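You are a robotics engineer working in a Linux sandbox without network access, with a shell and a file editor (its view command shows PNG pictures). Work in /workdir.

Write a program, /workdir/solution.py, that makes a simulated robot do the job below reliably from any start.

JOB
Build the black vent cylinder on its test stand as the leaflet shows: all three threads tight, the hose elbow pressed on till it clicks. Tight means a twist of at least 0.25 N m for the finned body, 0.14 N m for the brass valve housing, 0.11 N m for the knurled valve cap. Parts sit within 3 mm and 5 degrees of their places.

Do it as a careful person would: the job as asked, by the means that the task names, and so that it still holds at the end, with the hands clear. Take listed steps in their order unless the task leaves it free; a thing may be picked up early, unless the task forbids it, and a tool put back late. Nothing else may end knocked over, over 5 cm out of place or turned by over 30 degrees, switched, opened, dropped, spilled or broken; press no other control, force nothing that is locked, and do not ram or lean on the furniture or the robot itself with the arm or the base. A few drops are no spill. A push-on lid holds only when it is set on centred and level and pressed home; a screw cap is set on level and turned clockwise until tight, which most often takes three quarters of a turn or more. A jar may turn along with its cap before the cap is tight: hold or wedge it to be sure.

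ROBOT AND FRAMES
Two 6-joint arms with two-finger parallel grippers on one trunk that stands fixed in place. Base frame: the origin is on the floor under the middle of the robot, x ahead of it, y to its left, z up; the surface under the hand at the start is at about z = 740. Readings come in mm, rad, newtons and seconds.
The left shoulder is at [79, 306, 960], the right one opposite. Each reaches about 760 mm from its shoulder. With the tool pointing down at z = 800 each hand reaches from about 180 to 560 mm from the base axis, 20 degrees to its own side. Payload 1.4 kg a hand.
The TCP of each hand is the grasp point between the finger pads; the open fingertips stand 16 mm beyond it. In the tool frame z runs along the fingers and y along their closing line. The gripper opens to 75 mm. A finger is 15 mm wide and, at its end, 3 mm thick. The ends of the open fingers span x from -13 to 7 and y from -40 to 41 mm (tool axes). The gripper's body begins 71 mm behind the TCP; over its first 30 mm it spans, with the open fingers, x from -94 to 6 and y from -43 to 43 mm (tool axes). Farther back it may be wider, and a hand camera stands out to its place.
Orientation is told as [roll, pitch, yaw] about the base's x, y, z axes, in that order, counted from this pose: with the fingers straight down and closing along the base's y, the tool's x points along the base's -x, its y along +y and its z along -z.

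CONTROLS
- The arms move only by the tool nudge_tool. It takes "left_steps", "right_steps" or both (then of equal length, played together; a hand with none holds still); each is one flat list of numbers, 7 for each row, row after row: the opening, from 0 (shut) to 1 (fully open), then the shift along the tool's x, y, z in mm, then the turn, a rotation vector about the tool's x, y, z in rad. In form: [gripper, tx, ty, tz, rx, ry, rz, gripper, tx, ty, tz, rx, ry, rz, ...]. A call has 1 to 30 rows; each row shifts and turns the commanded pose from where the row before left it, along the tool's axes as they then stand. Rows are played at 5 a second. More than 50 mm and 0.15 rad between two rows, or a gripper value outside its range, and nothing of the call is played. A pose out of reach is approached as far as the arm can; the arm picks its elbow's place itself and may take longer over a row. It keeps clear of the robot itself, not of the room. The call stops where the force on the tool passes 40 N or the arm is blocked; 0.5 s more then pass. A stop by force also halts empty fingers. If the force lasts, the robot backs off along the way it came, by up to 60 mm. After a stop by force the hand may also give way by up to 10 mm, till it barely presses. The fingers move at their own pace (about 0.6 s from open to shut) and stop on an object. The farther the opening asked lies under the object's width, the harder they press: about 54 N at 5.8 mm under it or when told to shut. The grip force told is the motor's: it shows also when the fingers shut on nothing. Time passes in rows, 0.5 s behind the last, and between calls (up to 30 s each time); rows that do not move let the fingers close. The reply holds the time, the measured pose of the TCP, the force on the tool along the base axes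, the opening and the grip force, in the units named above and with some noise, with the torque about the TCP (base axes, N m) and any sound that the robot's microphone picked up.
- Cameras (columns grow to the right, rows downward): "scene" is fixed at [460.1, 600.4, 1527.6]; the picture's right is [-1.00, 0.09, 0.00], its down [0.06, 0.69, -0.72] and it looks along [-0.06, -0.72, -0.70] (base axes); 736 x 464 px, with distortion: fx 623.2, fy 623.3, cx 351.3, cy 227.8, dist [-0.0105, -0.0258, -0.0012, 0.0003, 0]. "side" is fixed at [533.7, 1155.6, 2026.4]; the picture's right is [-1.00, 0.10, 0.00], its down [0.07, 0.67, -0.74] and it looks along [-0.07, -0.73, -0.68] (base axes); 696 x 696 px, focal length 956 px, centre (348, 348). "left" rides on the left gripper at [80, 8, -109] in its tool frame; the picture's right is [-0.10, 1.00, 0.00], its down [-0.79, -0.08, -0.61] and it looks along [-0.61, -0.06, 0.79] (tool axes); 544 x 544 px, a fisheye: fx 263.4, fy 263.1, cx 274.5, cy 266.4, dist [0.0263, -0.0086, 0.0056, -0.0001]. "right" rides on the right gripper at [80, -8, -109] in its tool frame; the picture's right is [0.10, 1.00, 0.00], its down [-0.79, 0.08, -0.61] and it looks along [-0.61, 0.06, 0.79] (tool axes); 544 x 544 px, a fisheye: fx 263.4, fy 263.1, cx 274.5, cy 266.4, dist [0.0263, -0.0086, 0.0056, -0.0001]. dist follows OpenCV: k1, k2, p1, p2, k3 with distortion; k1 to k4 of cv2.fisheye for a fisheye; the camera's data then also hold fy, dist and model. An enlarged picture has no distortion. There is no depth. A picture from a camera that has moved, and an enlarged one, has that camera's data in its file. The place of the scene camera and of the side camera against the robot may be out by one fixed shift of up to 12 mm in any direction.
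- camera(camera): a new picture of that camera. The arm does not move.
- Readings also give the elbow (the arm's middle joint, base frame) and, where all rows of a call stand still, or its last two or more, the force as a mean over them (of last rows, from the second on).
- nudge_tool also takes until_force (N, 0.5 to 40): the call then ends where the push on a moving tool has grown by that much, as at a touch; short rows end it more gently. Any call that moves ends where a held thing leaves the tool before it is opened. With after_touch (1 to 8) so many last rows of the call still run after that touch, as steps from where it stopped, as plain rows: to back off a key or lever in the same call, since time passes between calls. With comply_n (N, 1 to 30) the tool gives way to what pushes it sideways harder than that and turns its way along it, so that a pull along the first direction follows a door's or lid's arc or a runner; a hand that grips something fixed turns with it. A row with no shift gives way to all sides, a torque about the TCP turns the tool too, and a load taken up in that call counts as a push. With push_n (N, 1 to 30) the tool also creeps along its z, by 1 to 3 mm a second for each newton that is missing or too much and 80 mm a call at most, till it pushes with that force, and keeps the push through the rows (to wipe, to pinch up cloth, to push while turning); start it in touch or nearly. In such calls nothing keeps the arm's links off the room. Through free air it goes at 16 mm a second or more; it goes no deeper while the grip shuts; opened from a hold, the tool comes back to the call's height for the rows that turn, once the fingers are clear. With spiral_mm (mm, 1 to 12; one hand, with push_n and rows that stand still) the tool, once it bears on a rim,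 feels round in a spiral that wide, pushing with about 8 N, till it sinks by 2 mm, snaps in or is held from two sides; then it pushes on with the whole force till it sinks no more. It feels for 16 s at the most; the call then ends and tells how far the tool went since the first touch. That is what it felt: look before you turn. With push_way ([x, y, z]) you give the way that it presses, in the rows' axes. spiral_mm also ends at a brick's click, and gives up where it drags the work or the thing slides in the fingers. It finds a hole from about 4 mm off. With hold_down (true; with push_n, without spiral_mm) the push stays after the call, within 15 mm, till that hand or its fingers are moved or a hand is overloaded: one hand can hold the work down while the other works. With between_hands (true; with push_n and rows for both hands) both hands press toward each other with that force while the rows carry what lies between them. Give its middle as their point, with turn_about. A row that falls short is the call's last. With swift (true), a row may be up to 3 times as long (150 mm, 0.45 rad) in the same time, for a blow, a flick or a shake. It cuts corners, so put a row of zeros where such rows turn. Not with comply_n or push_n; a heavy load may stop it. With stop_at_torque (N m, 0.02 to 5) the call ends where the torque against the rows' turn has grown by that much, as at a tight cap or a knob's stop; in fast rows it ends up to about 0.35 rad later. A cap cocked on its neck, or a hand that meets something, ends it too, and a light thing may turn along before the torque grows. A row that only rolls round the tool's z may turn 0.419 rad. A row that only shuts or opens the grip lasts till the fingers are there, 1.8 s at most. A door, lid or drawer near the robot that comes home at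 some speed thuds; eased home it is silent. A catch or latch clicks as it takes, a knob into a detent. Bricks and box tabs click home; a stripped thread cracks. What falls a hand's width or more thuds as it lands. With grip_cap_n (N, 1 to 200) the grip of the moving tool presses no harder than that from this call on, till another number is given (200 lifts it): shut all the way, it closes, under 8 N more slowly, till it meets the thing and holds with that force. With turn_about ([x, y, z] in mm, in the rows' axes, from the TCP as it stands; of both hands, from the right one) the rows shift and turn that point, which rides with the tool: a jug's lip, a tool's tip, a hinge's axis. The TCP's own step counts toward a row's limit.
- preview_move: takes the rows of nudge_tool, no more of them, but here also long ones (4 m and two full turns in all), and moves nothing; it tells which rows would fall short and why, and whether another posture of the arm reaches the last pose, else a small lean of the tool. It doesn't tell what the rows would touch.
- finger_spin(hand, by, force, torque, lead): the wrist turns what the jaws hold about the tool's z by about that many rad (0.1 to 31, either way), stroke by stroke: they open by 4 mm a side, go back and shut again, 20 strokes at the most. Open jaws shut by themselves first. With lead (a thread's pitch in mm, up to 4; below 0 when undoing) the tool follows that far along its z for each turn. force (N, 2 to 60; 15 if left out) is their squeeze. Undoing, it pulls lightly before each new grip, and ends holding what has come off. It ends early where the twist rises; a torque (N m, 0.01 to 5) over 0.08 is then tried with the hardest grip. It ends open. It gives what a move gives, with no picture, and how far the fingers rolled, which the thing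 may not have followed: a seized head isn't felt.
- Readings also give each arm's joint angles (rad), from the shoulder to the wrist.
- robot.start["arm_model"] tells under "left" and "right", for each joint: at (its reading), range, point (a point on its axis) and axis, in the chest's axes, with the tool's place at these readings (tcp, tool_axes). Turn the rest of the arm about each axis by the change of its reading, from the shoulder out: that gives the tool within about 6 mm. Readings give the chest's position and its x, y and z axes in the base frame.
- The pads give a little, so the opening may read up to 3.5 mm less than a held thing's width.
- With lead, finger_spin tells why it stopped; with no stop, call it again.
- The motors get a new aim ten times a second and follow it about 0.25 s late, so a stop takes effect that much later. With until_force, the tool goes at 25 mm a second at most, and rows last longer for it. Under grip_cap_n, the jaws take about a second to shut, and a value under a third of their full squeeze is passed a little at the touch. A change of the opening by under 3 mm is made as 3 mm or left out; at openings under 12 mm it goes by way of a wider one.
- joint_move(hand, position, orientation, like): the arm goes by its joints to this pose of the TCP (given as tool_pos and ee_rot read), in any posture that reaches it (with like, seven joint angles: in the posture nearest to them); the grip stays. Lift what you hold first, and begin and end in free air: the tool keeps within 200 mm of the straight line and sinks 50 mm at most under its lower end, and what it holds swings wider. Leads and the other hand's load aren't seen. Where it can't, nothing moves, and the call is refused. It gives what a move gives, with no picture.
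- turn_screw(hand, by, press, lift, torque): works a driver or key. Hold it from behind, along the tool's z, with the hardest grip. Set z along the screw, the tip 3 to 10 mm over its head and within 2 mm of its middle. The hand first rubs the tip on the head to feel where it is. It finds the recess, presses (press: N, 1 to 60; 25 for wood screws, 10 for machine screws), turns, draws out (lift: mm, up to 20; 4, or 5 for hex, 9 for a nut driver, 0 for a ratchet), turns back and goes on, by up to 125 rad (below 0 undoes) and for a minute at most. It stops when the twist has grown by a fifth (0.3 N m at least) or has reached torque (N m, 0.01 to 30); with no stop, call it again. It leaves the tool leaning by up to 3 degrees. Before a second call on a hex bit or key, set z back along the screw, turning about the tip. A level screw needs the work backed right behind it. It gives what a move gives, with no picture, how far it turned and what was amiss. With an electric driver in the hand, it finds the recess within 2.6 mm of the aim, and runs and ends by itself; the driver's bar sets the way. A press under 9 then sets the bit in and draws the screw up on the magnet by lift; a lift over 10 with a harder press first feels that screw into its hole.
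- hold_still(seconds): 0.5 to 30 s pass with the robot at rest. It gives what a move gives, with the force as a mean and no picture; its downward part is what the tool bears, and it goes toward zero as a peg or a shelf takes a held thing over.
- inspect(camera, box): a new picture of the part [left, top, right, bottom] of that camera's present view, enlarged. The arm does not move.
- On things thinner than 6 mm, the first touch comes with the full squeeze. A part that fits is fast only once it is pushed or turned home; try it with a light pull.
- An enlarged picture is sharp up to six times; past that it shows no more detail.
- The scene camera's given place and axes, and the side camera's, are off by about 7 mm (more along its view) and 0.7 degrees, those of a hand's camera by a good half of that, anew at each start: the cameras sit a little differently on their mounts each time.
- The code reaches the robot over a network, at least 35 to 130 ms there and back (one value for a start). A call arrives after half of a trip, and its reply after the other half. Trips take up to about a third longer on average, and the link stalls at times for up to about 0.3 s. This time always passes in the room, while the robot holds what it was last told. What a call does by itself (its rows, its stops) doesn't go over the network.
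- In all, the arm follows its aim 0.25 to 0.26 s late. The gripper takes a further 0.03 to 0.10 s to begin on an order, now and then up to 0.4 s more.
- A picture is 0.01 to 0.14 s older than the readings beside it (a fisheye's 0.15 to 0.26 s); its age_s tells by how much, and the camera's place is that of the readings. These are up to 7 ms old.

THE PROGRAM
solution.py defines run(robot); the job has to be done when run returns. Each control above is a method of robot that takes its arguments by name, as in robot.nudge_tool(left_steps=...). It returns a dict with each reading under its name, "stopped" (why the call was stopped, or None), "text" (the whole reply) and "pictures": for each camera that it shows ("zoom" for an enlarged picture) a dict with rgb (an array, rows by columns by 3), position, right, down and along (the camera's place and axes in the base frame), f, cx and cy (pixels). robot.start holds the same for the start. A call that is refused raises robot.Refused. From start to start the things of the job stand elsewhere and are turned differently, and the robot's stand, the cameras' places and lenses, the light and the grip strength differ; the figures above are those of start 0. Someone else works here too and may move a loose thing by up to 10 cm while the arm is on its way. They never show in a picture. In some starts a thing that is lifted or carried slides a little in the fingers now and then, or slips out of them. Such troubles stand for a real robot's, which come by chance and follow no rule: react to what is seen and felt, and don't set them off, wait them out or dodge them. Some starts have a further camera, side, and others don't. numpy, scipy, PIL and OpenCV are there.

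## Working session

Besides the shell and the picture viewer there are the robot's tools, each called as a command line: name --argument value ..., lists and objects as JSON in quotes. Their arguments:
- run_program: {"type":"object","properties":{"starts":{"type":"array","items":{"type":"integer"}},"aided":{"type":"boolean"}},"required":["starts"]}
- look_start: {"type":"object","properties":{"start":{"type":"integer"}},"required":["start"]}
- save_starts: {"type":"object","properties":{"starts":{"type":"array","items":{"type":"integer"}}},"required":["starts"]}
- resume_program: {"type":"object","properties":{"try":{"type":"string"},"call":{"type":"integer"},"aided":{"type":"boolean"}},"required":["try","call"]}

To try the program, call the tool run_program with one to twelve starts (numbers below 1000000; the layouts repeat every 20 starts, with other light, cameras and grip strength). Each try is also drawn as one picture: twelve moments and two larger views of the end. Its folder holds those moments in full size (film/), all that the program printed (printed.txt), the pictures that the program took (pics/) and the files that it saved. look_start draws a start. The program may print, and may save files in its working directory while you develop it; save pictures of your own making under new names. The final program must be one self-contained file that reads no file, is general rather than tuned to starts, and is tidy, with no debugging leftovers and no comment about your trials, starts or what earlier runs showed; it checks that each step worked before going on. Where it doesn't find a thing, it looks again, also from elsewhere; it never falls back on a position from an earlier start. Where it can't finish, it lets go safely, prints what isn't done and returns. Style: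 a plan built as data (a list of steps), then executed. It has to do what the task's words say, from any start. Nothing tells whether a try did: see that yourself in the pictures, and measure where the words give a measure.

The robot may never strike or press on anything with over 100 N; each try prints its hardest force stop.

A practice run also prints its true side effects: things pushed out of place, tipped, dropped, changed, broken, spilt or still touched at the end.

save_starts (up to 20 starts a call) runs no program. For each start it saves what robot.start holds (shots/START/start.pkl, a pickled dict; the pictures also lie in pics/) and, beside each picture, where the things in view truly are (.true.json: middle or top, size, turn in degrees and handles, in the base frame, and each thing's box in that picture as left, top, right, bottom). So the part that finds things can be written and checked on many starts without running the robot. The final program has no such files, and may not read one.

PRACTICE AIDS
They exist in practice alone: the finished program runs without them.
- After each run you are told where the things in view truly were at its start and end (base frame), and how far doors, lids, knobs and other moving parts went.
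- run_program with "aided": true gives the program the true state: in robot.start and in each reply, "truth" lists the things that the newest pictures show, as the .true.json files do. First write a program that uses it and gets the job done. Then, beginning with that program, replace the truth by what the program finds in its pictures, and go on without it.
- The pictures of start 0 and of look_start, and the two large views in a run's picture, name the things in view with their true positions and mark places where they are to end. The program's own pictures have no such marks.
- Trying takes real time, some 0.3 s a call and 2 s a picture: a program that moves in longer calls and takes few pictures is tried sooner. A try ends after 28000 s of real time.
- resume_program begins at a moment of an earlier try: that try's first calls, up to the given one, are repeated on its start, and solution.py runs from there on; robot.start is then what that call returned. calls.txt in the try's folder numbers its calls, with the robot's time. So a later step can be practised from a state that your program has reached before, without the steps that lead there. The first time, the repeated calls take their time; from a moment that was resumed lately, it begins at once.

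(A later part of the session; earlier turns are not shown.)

```bash
cd /workdir; cat > dev/ramps.py <<'EOF'
import re,sys,glob
for d in sorted(glob.glob('/workdir/runs/'+sys.argv[1]+'*')):
    seq={};cur=None;tq=False
    for l in open(d+'/log.txt'):
        m=re.search(r'>> screw (\w+)',l)
        if m: cur=seq.setdefault(m[1],[]);cur.append('>>')
        if 'torque grew' in l and 'TEXT' not in l: tq=True
        m=re.search(r'< turn (-?[\d.]+) z ([\d.]+) tw (-?[\d.]+) Mz (-?[\d.]+) (-?[\d.]+)',l)
        if m: cur.append('%s%.0f:%.0f/%.0f'%('!' if tq else '',100*float(m[1]),100*float(m[3]),-100*float(m[5])));tq=False
        if '< regrip' in l: cur.append('|')
    for k,v in seq.items():
        if len(sys.argv)<3 or k==sys.argv[2]: print(d[14:],k[:4],' '.join(v[-int(sys.argv[3]) if len(sys.argv)>3 else -12:]))
EOF
for p in body housing cap; do python dev/ramps.py 041 $p 11; python dev/ramps.py 043 $p 11; done
```

```text
041_start105 body | 20:0/2 30:1/2 30:-3/1 30:1/4 30:5/6 30:3/7 30:3/2 30:24/19 7:43/24 7:57/40
041_start47 body | 20:-1/-0 30:2/-0 30:1/-0 30:0/-1 30:1/5 30:4/3 30:2/4 30:31/23 7:34/24 7:51/36
041_start51 body 20:5/3 30:-2/4 30:1/4 30:0/1 30:1/-3 30:1/2 30:-1/3 30:24/17 7:39/28 7:48/33 7:62/40
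041_start53 body 30:10/12 30:6/-2 30:9/7 30:13/13 30:10/5 30:3/4 30:0/5 10:21/26 | 7:28/23 7:53/37
041_start56 body 20:-2/3 30:0/-3 30:0/-1 30:5/-3 30:2/-1 30:2/-3 30:26/10 7:32/19 7:43/28 7:23/14 7:52/39
041_start57 body 30:-1/-3 30:3/-1 30:3/-0 30:-1/8 30:0/-0 30:16/10 | 20:34/29 7:39/28 7:29/26 7:57/44
041_start58 body 10:4/3 | 20:10/1 30:0/13 30:2/2 30:0/6 30:4/-0 30:20/18 7:26/20 7:40/32 7:52/39
041_start59 body 30:-1/2 30:-3/1 30:2/1 10:0/-0 | 20:3/2 30:4/3 30:3/2 30:4/-1 30:16/8 30:63/45
041_start60 body | 20:-5/-0 30:2/7 30:2/6 30:1/10 30:4/3 30:0/1 30:19/12 7:27/17 7:33/27 7:55/41
041_start63 body 30:-3/2 14:-1/-1 | 20:-4/5 30:-3/2 30:1/-5 30:-2/3 30:-2/2 30:15/8 30:49/34 7:53/44
043_start105 body 20:0/4 30:0/4 30:1/6 30:4/3 30:2/3 30:2/5 30:0/7 30:46/31 7:38/32 7:44/28 7:58/40
043_start47 body | 20:5/4 30:1/3 30:1/1 30:5/4 30:-1/3 30:-1/4 30:0/10 30:28/18 7:38/29 7:61/46
043_start57 body 30:6/3 27:2/5 | 20:-2/4 30:1/2 30:0/2 30:3/2 30:15/15 30:30/30 7:50/47 7:62/51
043_start61 body | 7:32/21 7:29/22 7:4/11 !8:-17/4 !4:-28/-1 30:10/12 30:40/30 7:21/29 7:20/25 7:51/41
043_start62 body 30:4/9 30:1/8 30:1/4 30:0/-1 30:7/6 30:8/3 30:20/12 7:33/25 | 7:38/30 7:51/38
043_start64 body 30:5/1 22:3/7 | 20:6/-6 30:-1/3 30:1/-3 30:10/4 30:33/19 7:30/17 7:11/7 30:63/37
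043_start65 body 30:3/1 30:0/3 30:5/5 30:4/-0 30:8/7 | 20:-0/2 30:0/2 30:8/13 30:16/11 30:68/50
043_start68 body 30:3/6 30:-1/9 30:4/7 30:2/12 30:0/12 !6:-21/-2 30:30/24 7:2/11 !15:-20/9 30:48/35 7:77/56
043_start71 body 23:3/-5 | 20:-3/3 30:0/3 30:0/5 30:1/9 30:-1/7 30:11/9 30:3/5 30:14/15 30:63/45
043_start72 body 30:6/4 30:-2/3 13:1/-3 | 20:0/1 30:-4/1 30:11/7 14:34/23 | 7:38/28 7:66/48
043_start76 body 7:4/21 !15:-17/3 30:31/28 7:2/13 !16:-18/-1 !3:-28/2 !19:-10/12 !3:-24/-9 !4:-43/-20 30:21/20 7:54/42
041_start105 hous 30:-2/-0 30:-1/1 30:7/-0 30:2/1 11:0/-1 | 20:-1/2 30:3/4 30:7/7 30:21/15 7:41/22
041_start47 hous 30:0/-3 30:-3/7 10:-2/1 | 20:-2/-3 30:0/1 30:2/4 30:24/18 7:18/14 7:20/17 7:54/39
041_start51 hous 28:-1/-2 | 20:1/-5 30:-2/-0 30:1/-2 30:1/1 30:-3/-7 30:10/8 30:25/8 7:23/15 7:56/36
041_start53 hous 30:-4/-0 11:5/3 | 20:-3/6 30:3/1 30:4/5 30:3/1 30:20/13 7:22/13 7:20/14 7:64/47
041_start56 hous 30:1/-6 30:1/2 30:5/4 30:-2/-4 10:-5/-2 | 20:2/9 30:7/4 30:22/12 7:28/12 7:60/44
041_start57 hous 20:1/3 30:1/4 30:4/5 27:2/-1 | 20:-2/4 30:-1/3 30:16/16 7:19/12 7:23/18 7:48/34
041_start58 hous 26:3/1 | 20:-2/-1 30:3/2 30:-1/1 26:-1/2 | 20:9/4 30:22/11 7:20/12 7:39/39
041_start59 hous 20:4/-1 30:2/2 30:4/-1 30:-1/4 8:-4/-1 | 20:4/-2 30:16/13 7:25/12 7:28/15 7:64/55
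041_start60 hous 30:-1/3 30:1/2 30:0/-3 11:0/-3 | 20:2/1 30:-1/6 30:9/1 30:25/17 7:21/14 7:68/50
041_start63 hous 30:1/-1 30:1/1 30:1/3 8:-1/3 | 20:-8/-5 30:8/1 30:26/16 7:20/16 7:27/19 7:68/48
043_start47 hous !1:-8/-0 !1:-5/3 !2:-5/-2 !2:-13/-6 !5:-6/-5 !4:-1/-3 !4:-5/-14 >> | 20:26/31 7:41/65
043_start57 hous 20:2/4 30:1/11 30:1/9 26:-3/2 | 20:2/-1 30:18/7 7:21/11 7:23/21 7:22/13 7:57/38
043_start61 hous 30:5/-3 30:-1/9 26:1/2 | 20:2/-8 30:4/-0 30:11/9 26:24/20 | 7:19/9 7:58/40
043_start62 hous 30:-2/1 30:3/9 26:-1/5 | 20:-3/-1 30:14/7 7:15/13 7:20/16 7:20/17 7:29/21 7:74/56
043_start64 hous 30:-1/4 30:-1/3 26:0/-1 | 20:3/-4 30:2/-2 30:10/5 27:21/13 | 7:28/15 7:39/35
043_start65 hous 30:1/2 30:2/3 30:0/-0 30:-4/-1 10:0/-0 | 20:3/6 30:1/-0 30:2/5 30:25/21 7:46/31
043_start68 hous 30:0/10 30:-1/3 30:-3/5 10:1/-0 | 20:4/7 30:0/1 30:-2/4 30:11/10 30:22/15 7:36/21
043_start71 hous 9:6/-0 | 20:2/-1 30:-7/-12 30:0/4 30:1/-0 30:5/4 30:20/11 7:21/10 7:23/11 7:44/28
043_start72 hous 27:2/2 | 20:2/3 30:-2/-1 30:-4/2 28:2/2 | 20:2/7 30:0/-4 30:11/9 25:51/37
043_start76 hous 30:4/-3 30:-1/-1 30:0/3 30:1/-1 10:0/2 | 20:0/4 30:4/-0 30:18/11 7:23/13 7:46/36
041_start105 cap 30:2/-2 30:3/-1 30:2/-2 30:0/2 30:1/-0 30:13/6 7:11/10 7:18/10 7:23/14 7:23/14 7:42/25
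041_start47 cap 30:0/7 6:-4/-0 | 20:-4/2 30:1/-0 30:2/3 30:8/2 30:17/14 7:20/17 7:21/23 7:31/23
041_start51 cap 20:5/-2 | 20:2/13 30:3/-2 30:-3/-0 30:12/8 7:16/6 7:18/6 7:20/8 7:18/13 7:32/12
041_start53 cap 30:5/-0 30:5/6 30:2/-0 30:1/-0 30:1/-0 23:3/4 | 20:20/7 7:15/17 7:23/16 7:46/36
041_start56 cap 30:-2/2 30:-2/-2 6:0/-3 | 20:-1/7 30:0/8 30:-1/10 30:7/4 30:17/10 7:25/16 7:48/31
041_start57 cap 20:-2/-4 30:0/4 30:6/-0 30:0/3 30:3/3 30:10/-1 7:4/8 | 20:21/16 7:20/10 7:32/17
041_start58 cap 30:0/5 30:9/1 10:14/4 | 7:13/17 7:14/10 7:23/8 7:21/15 7:23/22 7:25/28 7:43/28
041_start59 cap 20:0/-2 30:1/4 30:6/3 30:1/-0 30:3/1 30:4/2 23:5/2 | 20:19/4 7:8/12 30:36/28
041_start60 cap 30:-4/-8 30:2/-3 30:1/-3 6:-1/-3 | 20:3/6 30:4/-2 30:7/-10 30:9/8 30:11/4 7:44/33
041_start63 cap 30:4/-2 30:-2/-7 30:-1/-2 30:2/1 23:0/-1 | 20:11/8 7:20/11 7:21/10 7:17/8 7:55/35
043_start47 cap 30:0/1 6:0/8 | 20:1/-2 30:4/-8 30:4/-5 30:5/1 30:18/7 7:18/12 7:20/9 7:45/25
043_start57 cap 10:-1/7 | 20:5/3 30:1/-2 30:-1/-0 30:2/3 30:0/3 30:4/3 | 20:9/5 30:44/26
043_start61 cap 20:-4/3 30:5/-0 30:3/-0 30:4/-2 30:5/-6 30:9/-5 10:11/1 | 7:5/12 30:25/20 7:45/32
043_start62 cap 30:4/2 30:-1/-2 30:2/-1 30:5/-10 23:5/-0 | 20:15/5 7:20/11 7:14/9 7:19/7 7:56/35
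043_start64 cap 20:5/3 30:3/3 30:1/2 30:1/2 30:-3/3 30:10/1 7:13/8 | 7:8/12 30:17/13 7:28/21
043_start65 cap 30:1/9 30:-2/8 20:2/9 | 20:-2/4 30:0/2 30:-1/3 30:8/3 30:12/17 7:19/12 7:48/29
043_start68 cap 30:-3/-0 30:1/6 30:-2/4 9:-1/9 | 20:6/-3 30:3/2 30:12/8 7:7/8 30:14/15 7:44/27
043_start71 cap 30:0/-5 30:2/-2 20:-1/5 | 20:0/1 30:0/-0 30:6/1 30:14/6 7:22/7 7:17/9 7:29/17
043_start72 cap 30:3/-0 30:1/5 30:6/3 21:1/4 | 20:-1/1 30:7/-0 30:15/6 7:15/7 7:22/15 7:53/43
043_start76 cap 30:0/1 30:1/2 6:-2/-2 | 20:1/2 30:7/-3 30:4/1 30:6/3 30:19/5 7:20/11 7:47/31
```

```bash
cd /workdir; wc -l src/*.py; cat src/p9_build.py
```

```text
  121 src/p1_geometry.py
  222 src/p2_parts.py
  257 src/p3_vision.py
  119 src/p4_estimator.py
  282 src/p5_arm.py
  216 src/p6_cell.py
  103 src/p7_skills.py
  295 src/p8_handling.py
  382 src/p9_build.py
 1997 total
# ----------------------------------------------------------------------------------------------------- building

def take_watch(arm, point):
    """Brings the idle hand's camera near a point."""
    gap, yaw = arm.clearance(arm.cell.blocks(), WIDEST), arm.facing(point)
    for back, up, aside in itertools.product((130, 170, 220), (50, 100, 150), (0, .35)):
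        T = hand_pose(point - back * heading(yaw - arm.side * aside) + up * UP, yaw, .75)
        if gap(arm.solve(T)) > 30 and arm.route(arm.solve(T), 22):
            arm.grip(WIDEST)
            return arm.travel(T)


def check_stack(cell, part):
    """Looks at a part of the stack or, if that does not show, at the others."""
    if not cell.look(part) and not any(cell.look(thing) for thing in cell.stack[::-1]):
        raise Trouble("the stand is no longer where it was")


class Mating:
    """A held part on its way down the axis of the part that guides it."""

    def __init__(self, arm, guide, spin):
        self.arm, self.part, self.guide, self.spin = arm, arm.held, guide, spin

    def aim(self, height):
        return spun(self.guide.axis.pose(), self.spin) @ pose(UP * height) @ inv(self.part.T)

    def offset(self):
        return apply(inv(self.guide.pose()), self.part.place())

    def watch(self):
        check_stack(self.arm.cell, self.guide)
        follow_load(self.arm)

    def line_up(self, height):
        for _ in range(4):
            self.arm.settle(self.aim(height), .8)
            self.watch()
            if np.linalg.norm(twist_to(self.arm.goal, self.aim(height)) * (1, 1, .5, 30, 30, 0)) < .7:
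                return

    def press(self, depth, force):
        """Goes down by depth from where the part is, keeping it on the axis."""
        height = self.offset()[2]
        self.arm.trim(self.aim(height), .5)
        self.arm.glide(self.aim(height - depth), pace=3, force=-UP * force)
        return height - self.offset()[2]

    def wiggle(self, force):
        T = self.arm.goal
        path = [pose(2.5 * np.sin(a / 4) * heading(a)) @ T for a in np.linspace(0, 2 * TURN, 16)]
        self.arm.go([self.arm.solve(T) for T in path], -UP * force)

    def sink(self, entry, release, firmest):
        """Lets the part down, feeling its way. Tells whether it got as deep as release."""
        force, wiggles = 0., 0
        while self.offset()[2] > release:
            height = self.offset()[2]
            if self.press(np.clip(min(entry - height, height - release), 2.5, 8), force) > .8:
                force = max(force - 1, 0)
            elif force < firmest:
                force += firmest / 3
            elif wiggles == 2:
                return False
            else:
                self.wiggle(force)
                self.watch()
                wiggles += 1
            if self.offset()[2] <= release:
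                self.arm.cell.stir()
                self.watch()
        return True

    def turn(self, angle):
        spins, height, path = self.spin - np.linspace(0, angle, 10), self.offset()[2], []
        for self.spin in spins:
            path.append(self.arm.solve(self.aim(height)))
        self.arm.follow(path, -UP * (3 + self.part.kind.weight), stop_at_torque=.3)


def seated(cell, part, lowest, highest):
    """Looks whether a part sits on the axis of its guide, between two heights."""
    cell.stir()
    cell.look(part.parent.thing)
    for doubt in (1, 5):
        part.loosen(doubt * np.array([.2, .2, 1.2, .01, .01, 0]))
        seen = cell.look(part)
        if seen != 0:
            x, y, z = part.T[:3, 3]
            return np.hypot(x, y) < 2.5 and lowest < z < highest and part.T[2, 2] > np.cos(.08)
    part.known = False
    return False


def in_place(cell, part, guide, rest):
    """Whether a part sits on its guide already, because it fell there or was left there."""
    T = inv(guide.axis.pose()) @ part.pose()
    if np.linalg.norm(T[:3, 3] - UP * rest) > 9 or not upright(T):
        return False
    part.put(guide.axis, T, (.5, .5, 1, .02, .02, 0), spin=.2)
    return seated(cell, part, rest - 8, rest + 2)


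def mount(cell, part, guide, stops, release, rest, firmest=3., turn=0.):
    """Lets a part down the axis of a guide. Heights are those of its foot over the guide's foot.

    It is lined up over each of the stops and let go at release, from where it comes to rest.
    """
    part, guide = cell.things[part], cell.things[guide]
    if part in cell.stack:
        cell.stack.remove(part)
    take_stock(cell)
    if in_place(cell, part, guide, rest):
        return cell.stack.append(part)
    locate(cell, part.name)
    top, spins = stops[0] + HOVER, [bearing(barb_way(cell))] if part.kind.period == TURN else ALL_ROUND
    places = [guide.axis.pose() @ spun(pose(UP * z), -a) for z, a in ((top, 0), (release, 0), (release, turn))]
    arm = fetch(cell, part, places, spins)
    effort, spin = best_spin(arm, part, inv(part.T), places, spins)
    if np.isinf(effort):
        _, spin = best_spin(arm, part, inv(part.T), places, spin + np.linspace(-.3, .3, 7))
    mating, part.seat = Mating(arm, guide, spin), (guide, rest)
    arm.travel(mating.aim(top))
    arm.retreat, cell.heard = arm.goal, ""
    take_watch(arm.other, apply(guide.pose(), UP * stops[0]))
    mating.watch()
    for _ in range(3):
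        for height in (stops[0] + 7, *stops):
            mating.line_up(height + 3)
        if mating.sink(stops[-1], release, firmest):
            break
    else:
        raise Trouble(f"the {part.name} does not go onto the {guide.name}")
    if turn:
        mating.turn(turn)
    let_go(arm, guide.axis, spun(pose(UP * rest), mating.spin), (.3, .3, 1, .01, .01, 0))
    if not seated(cell, part, rest - 8, rest + 2):
        raise Trouble(f"the {part.name} does not sit in its place")
    cell.stack.append(part)


def press_home(cell, part):
    """Trues up the barb and presses harder and harder till the click. The nearer arm is the stiffer for that."""
    part = cell.things[part]
    park(cell)
    way = bearing(barb_way(cell))
    trued = spun(part.axis.pose(), way)
    for places, arms in itertools.product(([trued], []), ([cell.nearest_arm(part)], cell.arms)):
        grasp = best_grasp(arms, part, part.pose(), places)
        if grasp:
            break
    else:
        raise Trouble(f"no hand can get at the {part.name}")
    close_on(part, grasp)
    part.unsettle(.1)
    cell.look(part, [grasp.arm.camera, *cell.cameras])
    arm, turn = grasp.arm, wrap(way - bearing(part.pose()[:3, 0])) * len(places)
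    grip, part.T = swung(arm.goal, part.place(), turn), spun(part.T, turn)
    arm.glide(grip)
    for force in (5, 10, 14, 17, 20, 22, 24, 26, 28, 31, 34):
        if "snap" in cell.heard or arm.follow([arm.solve(grip)], -UP * force):
            break
    arm.follow(3 * [arm.solve(grip)])
    arm.withdraw()
    if "snap" not in cell.heard:
        raise Trouble(f"the {part.name} did not click")


BRACE_HEIGHTS = {"sleeve": 39, "body": 24}


def brace_pose(part, yaw, back=0.):
    """The hand lying nearly level round a part of the stack, or drawn back from there."""
    middle = apply(part.pose(), UP * BRACE_HEIGHTS[part.name])
    return hand_pose(middle - (2 + back) * heading(yaw) + .8 * back * UP, yaw, 1.21)


def stroke_pose(part, hold, yaw, lean):
    return grasp_pose(apply(part.pose(), UP * hold.low), yaw, lean)


def plan_strokes(cell, part, hold, braced):
    """The arm that turns, its lean, the yaws between which it can swing, and the yaw of the hand that holds."""
    options, blocks = [], cell.blocks(*cell.stack)
    for turner in cell.arms:
        holder = turner.other
        gap = holder.clearance(blocks, WIDEST, dip=15)
        effort, yaw = min((holder.effort(gap, *(brace_pose(braced, yaw, back) for back in (0, 30, 60))), yaw)
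                          for yaw in holder.facing(part.place()) + np.linspace(-.9, .9, 13))
        if np.isinf(effort):
            continue
        gap = turner.clearance(blocks, hold.opening, beside=holder.solve(brace_pose(braced, yaw)))
        yaws = turner.facing(part.place()) + np.linspace(-1.6, 1.6, 17)
        for lean in np.arange(.1, .75, .07):
            poses = [stroke_pose(part, hold, a, lean) for a in yaws]
            free = [turner.effort(gap, raised(T, -4), raised(T, 3)) < 3 for T in poses]
            for is_free, run in itertools.groupby(zip(free, yaws), key=lambda entry: entry[0]):
                span = [a for _, a in run]
                middle = raised(stroke_pose(part, hold, np.mean(span), lean), 45)
                if is_free and len(span) > 3 and turner.effort(gap, middle) < 3:
                    options.append((effort + 2 * abs(lean - .2) - np.ptp(span), turner, lean, span[0], span[-1], yaw))
    if not options:
        raise Trouble(f"the two hands cannot get at the {part.name}")
    return min(options, key=lambda option: option[0])[1:]


class Wrench:
    """A hand that turns a part of the stack stroke by stroke and feels the twist."""

    def __init__(self, arm, part, hold, lean, last, first):
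        self.arm, self.part, self.hold, self.lean, self.last, self.first = arm, part, hold, lean, last, first
        self.yaw, self.twists = (first + last) / 2, [.06]

    def aim(self, yaw, height=0.):
        return raised(stroke_pose(self.part, self.hold, yaw, self.lean), height)

    def twist(self):
        """The twist last felt, beyond that of the free run."""
        return self.twists[-1] - np.percentile(self.twists, 40)

    def arrive(self):
        arm = self.arm
        arm.grip(self.hold.opening)
        arm.travel(self.aim(self.yaw, 45))
        arm.retreat = arm.goal
        arm.cell.stir()
        check_stack(arm.cell, self.part)
        arm.settle(self.aim(self.yaw, 30), 2.5)
        arm.glide(self.aim(self.yaw, 1))

    def swing(self, yaw, pace, height=0., force=0., **options):
        yaws = np.linspace(self.yaw, yaw, int(abs(yaw - self.yaw) / pace) + 2)[1:]
        self.arm.follow([self.arm.solve(self.aim(a, height)) for a in yaws], -UP * force, **options)
        self.yaw = yaw + wrap(bearing(self.arm.goal[:3, 1]) - TURN / 4 - yaw)
        if self.arm.fell_short:
            self.shorten()

    def shorten(self):
        """Gives up the end of the stroke at which the arm has fallen short."""
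        self.arm.grip(self.hold.opening)
        if self.first - self.yaw < self.yaw - self.last:
            self.first = min(self.first, self.yaw) - .2
        else:
            self.last = max(self.last, self.yaw) + .2
        if self.first - self.last < .5:
            raise Trouble("the hand has no room to swing")

    def regrip(self):
        arm, hold = self.arm, self.hold
        arm.grip(hold.opening)
        while True:
            leads = (self.first + .15 - hold.yaws - bearing(self.part.pose()[:3, 0])) % TURN - .15
            self.swing(max(self.first - leads.min().clip(0), self.last + .2), .14, 1)
            if not arm.fell_short:
                break
        arm.cell.stir()
        self.part.unsettle(.2)
        arm.cell.look(self.part, [arm.camera])
        arm.settle(self.aim(self.yaw), 1.5)
        arm.grip(0)

    def turn(self, angle, pitch):
        """Turns the part clockwise by up to that angle, with a new grip if need be. Tells how far it went."""
        if self.arm.opening or self.yaw < self.last + .05:
            self.regrip()
            angle = min(angle, .2)
        if not self.hold.fits(self.arm.width):
            raise Trouble(f"the fingers have no hold on the {self.part.name}")
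        start = self.yaw
        self.swing(max(start - angle, self.last), .12, force=2., stop_at_torque=.6)
        self.part.T = raised(spun(self.part.T, self.yaw - start), pitch * (self.yaw - start) / TURN)
        self.twists.append(self.arm.moment[2])
        return start - self.yaw

    def leave(self):
        self.swing(self.yaw + self.twist() / 10, .1)
        self.arm.grip(self.hold.opening)
        self.swing((self.first + self.last) / 2, .14, 2)
        self.arm.withdraw()


def brace(arm, part, yaw):
    arm.grip(WIDEST)
    arm.travel(brace_pose(part, yaw, 60))
    arm.retreat = arm.goal
    check_stack(arm.cell, part)
    for back in (45, 10, 0):
        arm.settle(brace_pose(part, yaw, back), 1.5)
    arm.grip(0)
    if not part.kind.hold.fits(arm.width):
        raise Trouble(f"the fingers missed the {part.name}")


def screw(cell, part, hold, braced, pitch, home, torque):
    """One hand holds the braced part while the other turns a part down to home, till it meets the torque."""
    part, braced = cell.things[part], cell.things[braced]
    take_stock(cell)
    turner, lean, last, first, side = plan_strokes(cell, part, hold, braced)
    brace(turner.other, braced, side)
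    wrench = Wrench(turner, part, hold, lean, last, first)
    wrench.arrive()
    to_go, strained = (part.T[2, 3] - home) / pitch * TURN, 0
    while wrench.twist() < torque and strained < .9:
        if to_go < -2.5 * TURN:
            raise Trouble(f"the {part.name} does not come tight")
        snug = wrench.twist() > .35 * torque
        turned = wrench.turn(.07 if snug else max(to_go - .7 * TURN, .3), pitch * (to_go > 0))
        to_go, strained = to_go - turned, (strained + turned) * snug
    wrench.leave()
    turner.other.withdraw()
    if not seated(cell, part, home - 1.5, home + 1.2):
        raise Trouble(f"the {part.name} is not screwed home")


# --------------------------------------------------------------------------------------------------------- plan

RETRIES = 6
BOSS = Hold(111.5, 34, FULL)
HEXAGON = Hold(13, 25.7, FULL, ALL_ROUND[::4])
KNURL = Hold(9, 26, FULL)

PLAN = [
    ("find the parts", [(survey, {})]),
    ("bring the stand within reach of both hands", [(site_stand, {})]),
    ("slide the sleeve over the pipe", [
        (mount, dict(part="sleeve", guide="stand", stops=[60], release=22.5, rest=20, firmest=4.5))]),
    ("lay the washer over the stud", [
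        (mount, dict(part="washer", guide="sleeve", stops=[72], release=69, rest=58))]),
    ("screw on the finned body", [
        (mount, dict(part="body", guide="sleeve", stops=[72], release=69, rest=68, firmest=6., turn=1.)),
        (screw, dict(part="body", hold=BOSS, braced="sleeve", pitch=2, home=62.3, torque=.5))]),
    ("screw in the brass housing", [
        (mount, dict(part="housing", guide="body", stops=[123], release=118, rest=117, turn=1.)),
        (screw, dict(part="housing", hold=HEXAGON, braced="body", pitch=1.25, home=113.5, torque=.35))]),
    ("drop in the poppet, head down", [
        (mount, dict(part="poppet", guide="housing", stops=[38], release=30, rest=24, firmest=1.5))]),
    ("set the spring over the poppet", [
        (mount, dict(part="spring", guide="poppet", stops=[26], release=12, rest=5, firmest=1.5))]),
    ("screw on the knurled cap", [
        (mount, dict(part="cap", guide="housing", stops=[52, 38], release=36.4, rest=35.5, turn=1.)),
        (screw, dict(part="cap", hold=KNURL, braced="body", pitch=1.25, home=32, torque=.28))]),
    ("press on the hose elbow till it clicks", [
        (mount, dict(part="elbow", guide="cap", stops=[34], release=28.5, rest=27.5)),
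        (press_home, dict(part="elbow"))]),
    ("clear the hands", [(park, {})]),
]


def recover(cell):
    """Frees both hands after a step has gone wrong."""
    cell.call("hold_still", seconds=1.5)
    for arm in sorted(cell.arms, key=lambda arm: -arm.goal[2, 3]):
        if arm.held and not arm.held.hold.fits(arm.width):
            arm.held.known, arm.held = False, None
        arm.withdraw()
    park(cell)
    for arm in cell.arms:
        if arm.held:
            put_back(arm)


def attempt(cell, title, moves):
    """Tells whether the moves went through."""
    cell.patience = PATIENCE
    try:
        for skill, arguments in moves:
            skill(cell, **arguments)
        return True
    except (Trouble, np.linalg.LinAlgError) as trouble:
        print(f"{title}: {trouble}")
        return False


def run(robot):
    cv2.setNumThreads(1)
    cell, recovery = Cell(robot), [(recover, {})]
    for number, (title, moves) in enumerate(PLAN):
        if not any(attempt(cell, title, lead + moves) for lead in [[], *RETRIES * [recovery]]):
            attempt(cell, "let go", recovery)
            print("Not done: " + "; ".join(title for title, _ in PLAN[number:]))
            return
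    print("The vent cylinder is built.")
```

```bash
cd /workdir; cat src/p1_geometry.py src/p2_parts.py
```

```text
"""Builds the black vent cylinder on its test stand; PLAN, at the end, lists the steps.

Edge models of the parts are fitted to the pictures. One Kalman filter turns those sightings into the places of
the parts, the cameras and the hands. Lengths are in mm, angles in rad, forces in N and torques in N m.
"""
import copy
import itertools
from dataclasses import dataclass
from functools import partial

import cv2
import numpy as np
from scipy.linalg import block_diag
from scipy.sparse import csr_matrix
from scipy.sparse.csgraph import dijkstra
from scipy.spatial import ConvexHull, KDTree
from scipy.spatial.distance import cdist
from scipy.spatial.transform import Rotation


class Trouble(Exception):
    """A step did not work out."""


# ---------------------------------------------------------------------------------------------------- geometry

TABLE = 740.
TURN = 2 * np.pi
UP = np.array([0., 0., 1.])
FLAT = np.array([1., 1., 0.])
ALL_ROUND = np.arange(24) * TURN / 24


def rot(vector):
    return Rotation.from_rotvec(vector).as_matrix()


def rotvec(matrix):
    return Rotation.from_matrix(matrix).as_rotvec()


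def unit(v):
    return v / np.linalg.norm(v, axis=-1, keepdims=True)


def heading(angle):
    return np.array([np.cos(angle), np.sin(angle), 0.])


def bearing(v):
    return np.arctan2(v[1], v[0])


def wrap(angle, period=TURN):
    return (angle + period / 2) % period - period / 2


def pose(p=(0, 0, 0), R=np.eye(3)):
    T = np.eye(4)
    T[:3, :3], T[:3, 3] = R, p
    return T


def spun(T, angle):
    """T turned about its own z."""
    return T @ pose(R=rot(UP * angle))


def inv(T):
    return pose(-T[:3, :3].T @ T[:3, 3], T[:3, :3].T)


def apply(T, points):
    return np.asarray(points, float) @ T[:3, :3].T + T[:3, 3]


def moved(T, twist):
    """T shifted by twist[:3] and turned about its own origin by twist[3:]."""
    return pose(T[:3, 3] + twist[:3], rot(twist[3:]) @ T[:3, :3])


def twist_to(A, B):
    return np.r_[B[:3, 3] - A[:3, 3], rotvec(B[:3, :3] @ A[:3, :3].T)]


def swung(T, centre, angle):
    """T turned about the upright line through centre."""
    return pose(centre, rot(UP * angle)) @ pose(-centre) @ T


def raised(T, height):
    return pose(UP * height) @ T


def upright(T):
    return T[2, 2] > .9


def levelled(T):
    """T with its z tipped up to level, if that points down."""
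    return moved(T, np.r_[0, 0, 0, unit(np.cross(T[:3, 2], UP) + 1e-9) * np.arcsin(max(-T[2, 2], 0))])


def between(A, B, share):
    return moved(A, share * twist_to(A, B))


class Block:
    """An upright box with rounded corners that stands at a place in the frame T, as an obstacle."""

    def __init__(self, T, height, radius=0., half=(0., 0.), at=(0, 0, 0)):
        self.T, self.height, self.radius, self.half = T @ pose(at), height, radius, half

    def distance(self, points):
        p = (points - self.T[:3, 3]) @ self.T[:3, :3]
        x, y = np.abs(p[..., 0]) - self.half[0], np.abs(p[..., 1]) - self.half[1]
        side = np.hypot(np.maximum(x, 0), np.maximum(y, 0)) - self.radius
        over = np.abs(p[..., 2] - self.height / 2) - self.height / 2
        return np.hypot(np.maximum(side, 0), np.maximum(over, 0)) + np.minimum(np.maximum(side, over), 0)


# ------------------------------------------------------------------------------------------------- part models

class Shape:
    """Points along a thing's edges, and the convex solids that hide them."""

    def __init__(self, step, outline_only=False):
        self.step, self.outline_only = step, outline_only
        self.points, self.tangents = np.zeros((0, 3)), np.zeros((0, 3))
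        self.cones, self.solids = [], []

    def edge(self, points, tangents):
        self.points, self.tangents = np.vstack([self.points, points]), np.vstack([self.tangents, tangents])
        return self

    def line(self, a, b):
        span = np.subtract(b, a, dtype=float)
        n = max(round(np.linalg.norm(span) / self.step), 1)
        return self.edge(a + (np.arange(n)[:, None] + .5) / n * span, np.tile(unit(span), (n, 1)))

    def ring(self, radius, z, T=np.eye(4)):
        a = np.linspace(0, TURN, max(round(TURN * radius / self.step), 8), endpoint=False)
        outward = np.c_[np.cos(a), np.sin(a), 0 * a]
        return self.edge(apply(T, radius * outward + z * UP), np.cross(UP, outward) @ T[:3, :3].T)

    def solid(self, corners):
        self.solids.append(np.unique(ConvexHull(corners).equations.round(4), axis=0))
        return self

    def core(self, profile, T=np.eye(4)):
        return self.solid(apply(T, [r * heading(k * TURN / 20) + z * UP for r, z in profile for k in range(20)]))

    def flanks(self, profile, T=np.eye(4)):
        for (r0, z0), (r1, z1) in zip(profile, profile[1:]):
            n = round(1.5 * np.hypot(z1 - z0, r1 - r0) / self.step)
            if n:
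                u = (np.arange(n) + .5) / n
                self.cones.append((T, r0 + u * (r1 - r0), z0 + u * (z1 - z0), *unit(np.array([z1 - z0, r0 - r1]))))
        return self

    def lathe(self, profile, rings=None, T=np.eye(4)):
        """A convex body of revolution from (radius, z) pairs; rings tells which pairs show as edges."""
        for i in range(len(profile)) if rings is None else rings:
            self.ring(*profile[i], T)
        return self.flanks(profile, T).core(profile, T)

    def prism(self, corners, z0, z1, top_only=False):
        for a, b in zip(corners, np.roll(corners, -1, 0)):
            self.line([*a, z1], [*b, z1])
            if not top_only:
                self.line([*a, z0], [*b, z0]).line([*a, z0], [*a, z1])
        return self.solid([(*a, z) for a in corners for z in (z0, z1)])

    def hides(self, eye, points, grow=-.1):
        hidden = np.zeros(len(points), bool)
        for planes in self.solids:
            rate = (eye - points) @ planes[:, :3].T + 1e-9
            t = (grow - planes[:, 3] - points @ planes[:, :3].T) / rate
            hidden |= np.where(rate < 0, t, 0).max(1) < np.where(rate > 0, t, 1).min(1)
        return hidden

    def contour(self, eye):
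        """The points and tangents of all edges and silhouettes that show from eye."""
        points, tangents = [self.points], [self.tangents]
        for T, r, z, nr, nz in self.cones:
            e = apply(inv(T), eye)
            c = (nr * r[0] + nz * (z[0] - e[2])) / (nr * np.hypot(e[0], e[1]) + 1e-9)
            for side in (1, -1) if abs(c) < .98 else ():
                outward = heading(bearing(e) + side * np.arccos(c))
                points.append(apply(T, r[:, None] * outward + z[:, None] * UP))
                tangents.append(np.tile(T[:3, :3] @ (nr * UP - nz * outward), (len(r), 1)))
        points, tangents = np.vstack(points), np.vstack(tangents)
        shown = ~self.hides(eye, points)
        if self.outline_only:
            shown &= ~self.hides(2 * points - eye, points)
        return points[shown], tangents[shown]


def rectangle(x0, x1, y0, y1):
    return np.array([(x0, y0), (x1, y0), (x1, y1), (x0, y1)])


def body_shape():
    shape = Shape(2).lathe([(26.75, 0), (26.75, 13)], [0]).lathe([(17, 110), (17, 123)], [1]).ring(7.27, 123)
    for k in range(12):
        shape.prism(rectangle(18, 28.8, -1.8, 1.8) @ rot(UP * k * TURN / 12)[:2, :2], 13, 108, top_only=True)
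    return shape.flanks([(28.5, 13), (28.5, 108)]).core([(22, 13), (22, 105)])


def hand_shape(opening):
    shape = Shape(1)
    for side in (1, -1):
        tip, middle, root = ([(x, side * (opening / 2 + y), z) for x in (back, 7) for y in (0, thickness)]
                             for back, thickness, z in ((-8, 2, 16), (-25, 8, -12), (-80, 32, -66)))
        shape.solid(tip + middle).solid(middle + root)
    shape.solid(list(itertools.product((-94, 6), (-48, 48), (-66, -96))))
    return shape.solid(list(itertools.product((-76, -12), (-32, 32), (-96, -240))))


SHEET = pose((0, -96, 0), rot([-.48, 0, 0]))
BARB = pose((0, 0, 16.66), rot([0, TURN / 4, 0]))


def leaflet_shape():
    """The edges of the sheet and of the dark picture on it."""
    shape = Shape(8)
    for box in ((-210, 210, 0, 297), (85, 167, 11, 78)):
        corners = apply(SHEET, [(x, 0, z) for x, z in rectangle(*box)])
        for a, b in zip(corners, np.roll(corners, -1, 0)):
            shape.line(a, b)
    return shape


class Hold:
    """How the fingers take a thing: how low their tips reach, its width there, their force and from which yaws."""

    def __init__(self, low, width, squeeze, yaws=ALL_ROUND, off_axis=0.):
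        self.low, self.width, self.squeeze, self.yaws = low, width, squeeze, yaws
        self.centre, self.opening = np.array([off_axis, 0, low + 7]), min(width + 20, WIDEST)

    def fits(self, width):
        return -min(4, .6 * self.width) < width - self.width < 2.5

    def settled(self, T):
        """The pose in the hand's frame into which the closing fingers push a thing from T."""
        R = rot(np.cross(T[:3, 2], unit(T[:3, 2] * (1, 0, 1)))) @ T[:3, :3]
        return pose(apply(T, self.centre) * (1, 0, 1) - R @ self.centre, R)


class Snatch(Hold):
    """A makeshift hold on whatever bit of a thing the fingers can get at."""

    def fits(self, width):
        return width > 1.5

    def settled(self, T):
        return T


@dataclass
class Kind:
    """What is known of a thing beforehand. Its origin is the middle of its foot and z is its axis."""
    shape: Shape
    height: float
    radius: float
    colour: str
    clear: float             # the share of its model's edges that a good picture shows
    hold: Hold = None
    bulk: list = None        # the blocks that it fills, if it is no plain cylinder
    period: float = 0        # the turn after which it looks the same again; 0 if round
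    views: int = 1           # how many turns within the period have to be tried
    grain: float = 0         # the gap between its wires, if it shows only as a patch of texture
    weight: float = 0
    lift: float = 0          # its height above the table as it is laid out
    falls: list = ()         # the ways in which it may lie when it has fallen: (tilt, turn about its axis)
    across: Hold = None      # a second hold, if it has one; the only one once it has fallen

    @property
    def extent(self):
        return np.hypot(*self.shape.points.T[:2]).max()

    @property
    def headroom(self):
        return self.height - self.hold.low

    def blocks(self, T):
        return [Block(T, *size) for size in self.bulk or [(self.height, self.radius)]]

    def postures(self, fallen):
        """Its poses as it stands on a spot of the table and, if it may have fallen, as it lies there."""
        postures = [spun(pose(UP * self.lift), spin) for spin in self.spins()]
        for tilt, spin in self.falls if fallen else ():
            R = rot([0, tilt, 0]) @ rot(UP * spin)
            T = pose(-R[:, 2] * FLAT * self.height / 2 - UP * (self.shape.points @ R[2]).min(), R)
            postures += [swung(T, np.zeros(3), yaw) for yaw in (ALL_ROUND if tilt else [0])]
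        return postures

    def spins(self, limit=TURN):
        """Turns about its axis, up to a limit either way, close enough for one of them to match."""
        span = min(self.period, 2 * limit)
        count = int(np.ceil(self.views * span / self.period)) // 2 * 2 + 1 if span else 1
        return (np.arange(count) - (count - 1) / 2) * span / count


FULL = 200
WIDEST = 75.
ON_ITS_SIDE = [(TURN / 4, 0)]
PINS = [(55, 29), (30, -28)]
KINDS = {
    "washer": Kind(Shape(1.5).lathe([(26.5, 0), (26.5, 4)]).ring(12.55, 4),
                   4, 26.5, "red", .78, Hold(-4.5, 53, 15), lift=22, falls=[(0, 0), (.2, 0), (.45, 0), (.8, 0)]),
    "board": Kind(Shape(4).prism(rectangle(-80, 80, -55, 55), 0, 16),
                  26, 0, "green", .8, period=TURN / 2, views=18,
                  bulk=[(16, 0, (80, 55)), *((26, 5, (0, 0), (k * x, k * y, 0)) for x, y in PINS for k in (1, -1))]),
    "stand": Kind(Shape(2.5).prism(rectangle(-59.7, 59.7, -49.7, 49.7), 1.9, 17)
                  .lathe([(19.45, 17), (19.45, 56), (17, 60)]).ring(16.2, 60),
                  60, 19.5, "plain", .67, Hold(28, 39, FULL), [(17, 0, (60, 50)), (60, 19.5)],
                  period=TURN / 2, views=18),
    "body": Kind(body_shape(), 123, 29, "black", .58, Hold(82, 57.5, FULL), period=TURN / 12, views=4, weight=4.4,
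                 falls=ON_ITS_SIDE),
    "sleeve": Kind(Shape(2).lathe([(26.75, 0), (26.75, 58)]).lathe([(12, 58), (12, 71), (11, 72)], [0, 2]).ring(5, 72),
                   72, 27, "black", .83, Hold(32, 53.5, FULL), weight=1.5, falls=[*ON_ITS_SIDE, (2.42, 0)]),
    "cap": Kind(Shape(1).lathe([(12.97, 0), (12.97, 22.5), (11.5, 24)]).lathe([(4, 24), (4, 32.8), (2.8, 34)])
                .ring(2, 34), 34, 13, "brass", .73, Hold(7, 26, FULL), weight=.5, falls=[*ON_ITS_SIDE, (2.28, 0)]),
    "housing": Kind(Shape(1).lathe([(6, 0), (6, 9.6)], [0])
                    .prism([13.9 * heading((k + .5) * TURN / 6)[:2] for k in range(6)], 9.6, 23.6)
                    .core([(8.7, 23.6), (8.7, 26.6)]).lathe([(9.7, 26.6), (9.7, 37), (9.1, 37.8)], [2]).ring(6.9, 37.8),
                    37.8, 13.9, "brass", .72, Hold(11, 25.7, FULL, ALL_ROUND[::4]), period=TURN / 6, views=5, weight=.7,
                    falls=[(TURN / 4, TURN / 12)]),
    "elbow": Kind(Shape(.8).lathe([(8, 0), (8, 21), (6, 23)]).lathe([(4.1, 8), (4.1, 20), (3.1, 24)], [2], BARB),
                  23, 8, "blue", .68, Hold(5, 16, FULL, ALL_ROUND[abs(np.sin(ALL_ROUND)) < .3]),
                  [(23, 8), (9, 4, (8, 0), (12, 0, 12))], period=TURN, views=48,
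                  falls=[(TURN / 4, 1.36), (TURN / 4, -1.36)],
                  across=Hold(8.5, 32, FULL, ALL_ROUND[6::12], off_axis=8)),
    "poppet": Kind(Shape(.7).lathe([(5.42, 0), (5.42, 5.2)]).lathe([(2.5, 5.2), (2.5, 25), (1.6, 26.1)], [0, 2]),
                   26, 5.5, "plain", .7, Hold(13, 5, 25), falls=[(1.72, 0)]),
    "spring": Kind(Shape(.7, outline_only=True).lathe([(4.9, .1), (4.9, 22.9)]),
                   23, 5, "plain", .65, Hold(11, 9.8, 20), grain=3.2, falls=ON_ITS_SIDE),
    "leaflet": Kind(leaflet_shape(), 265, 0, "plain", .72, period=TURN, views=60,
                    bulk=[(53 * (k + 1), 0, (210, 96 - 14 * k), (0, 14 * k, 0)) for k in range(5)]),
}
```

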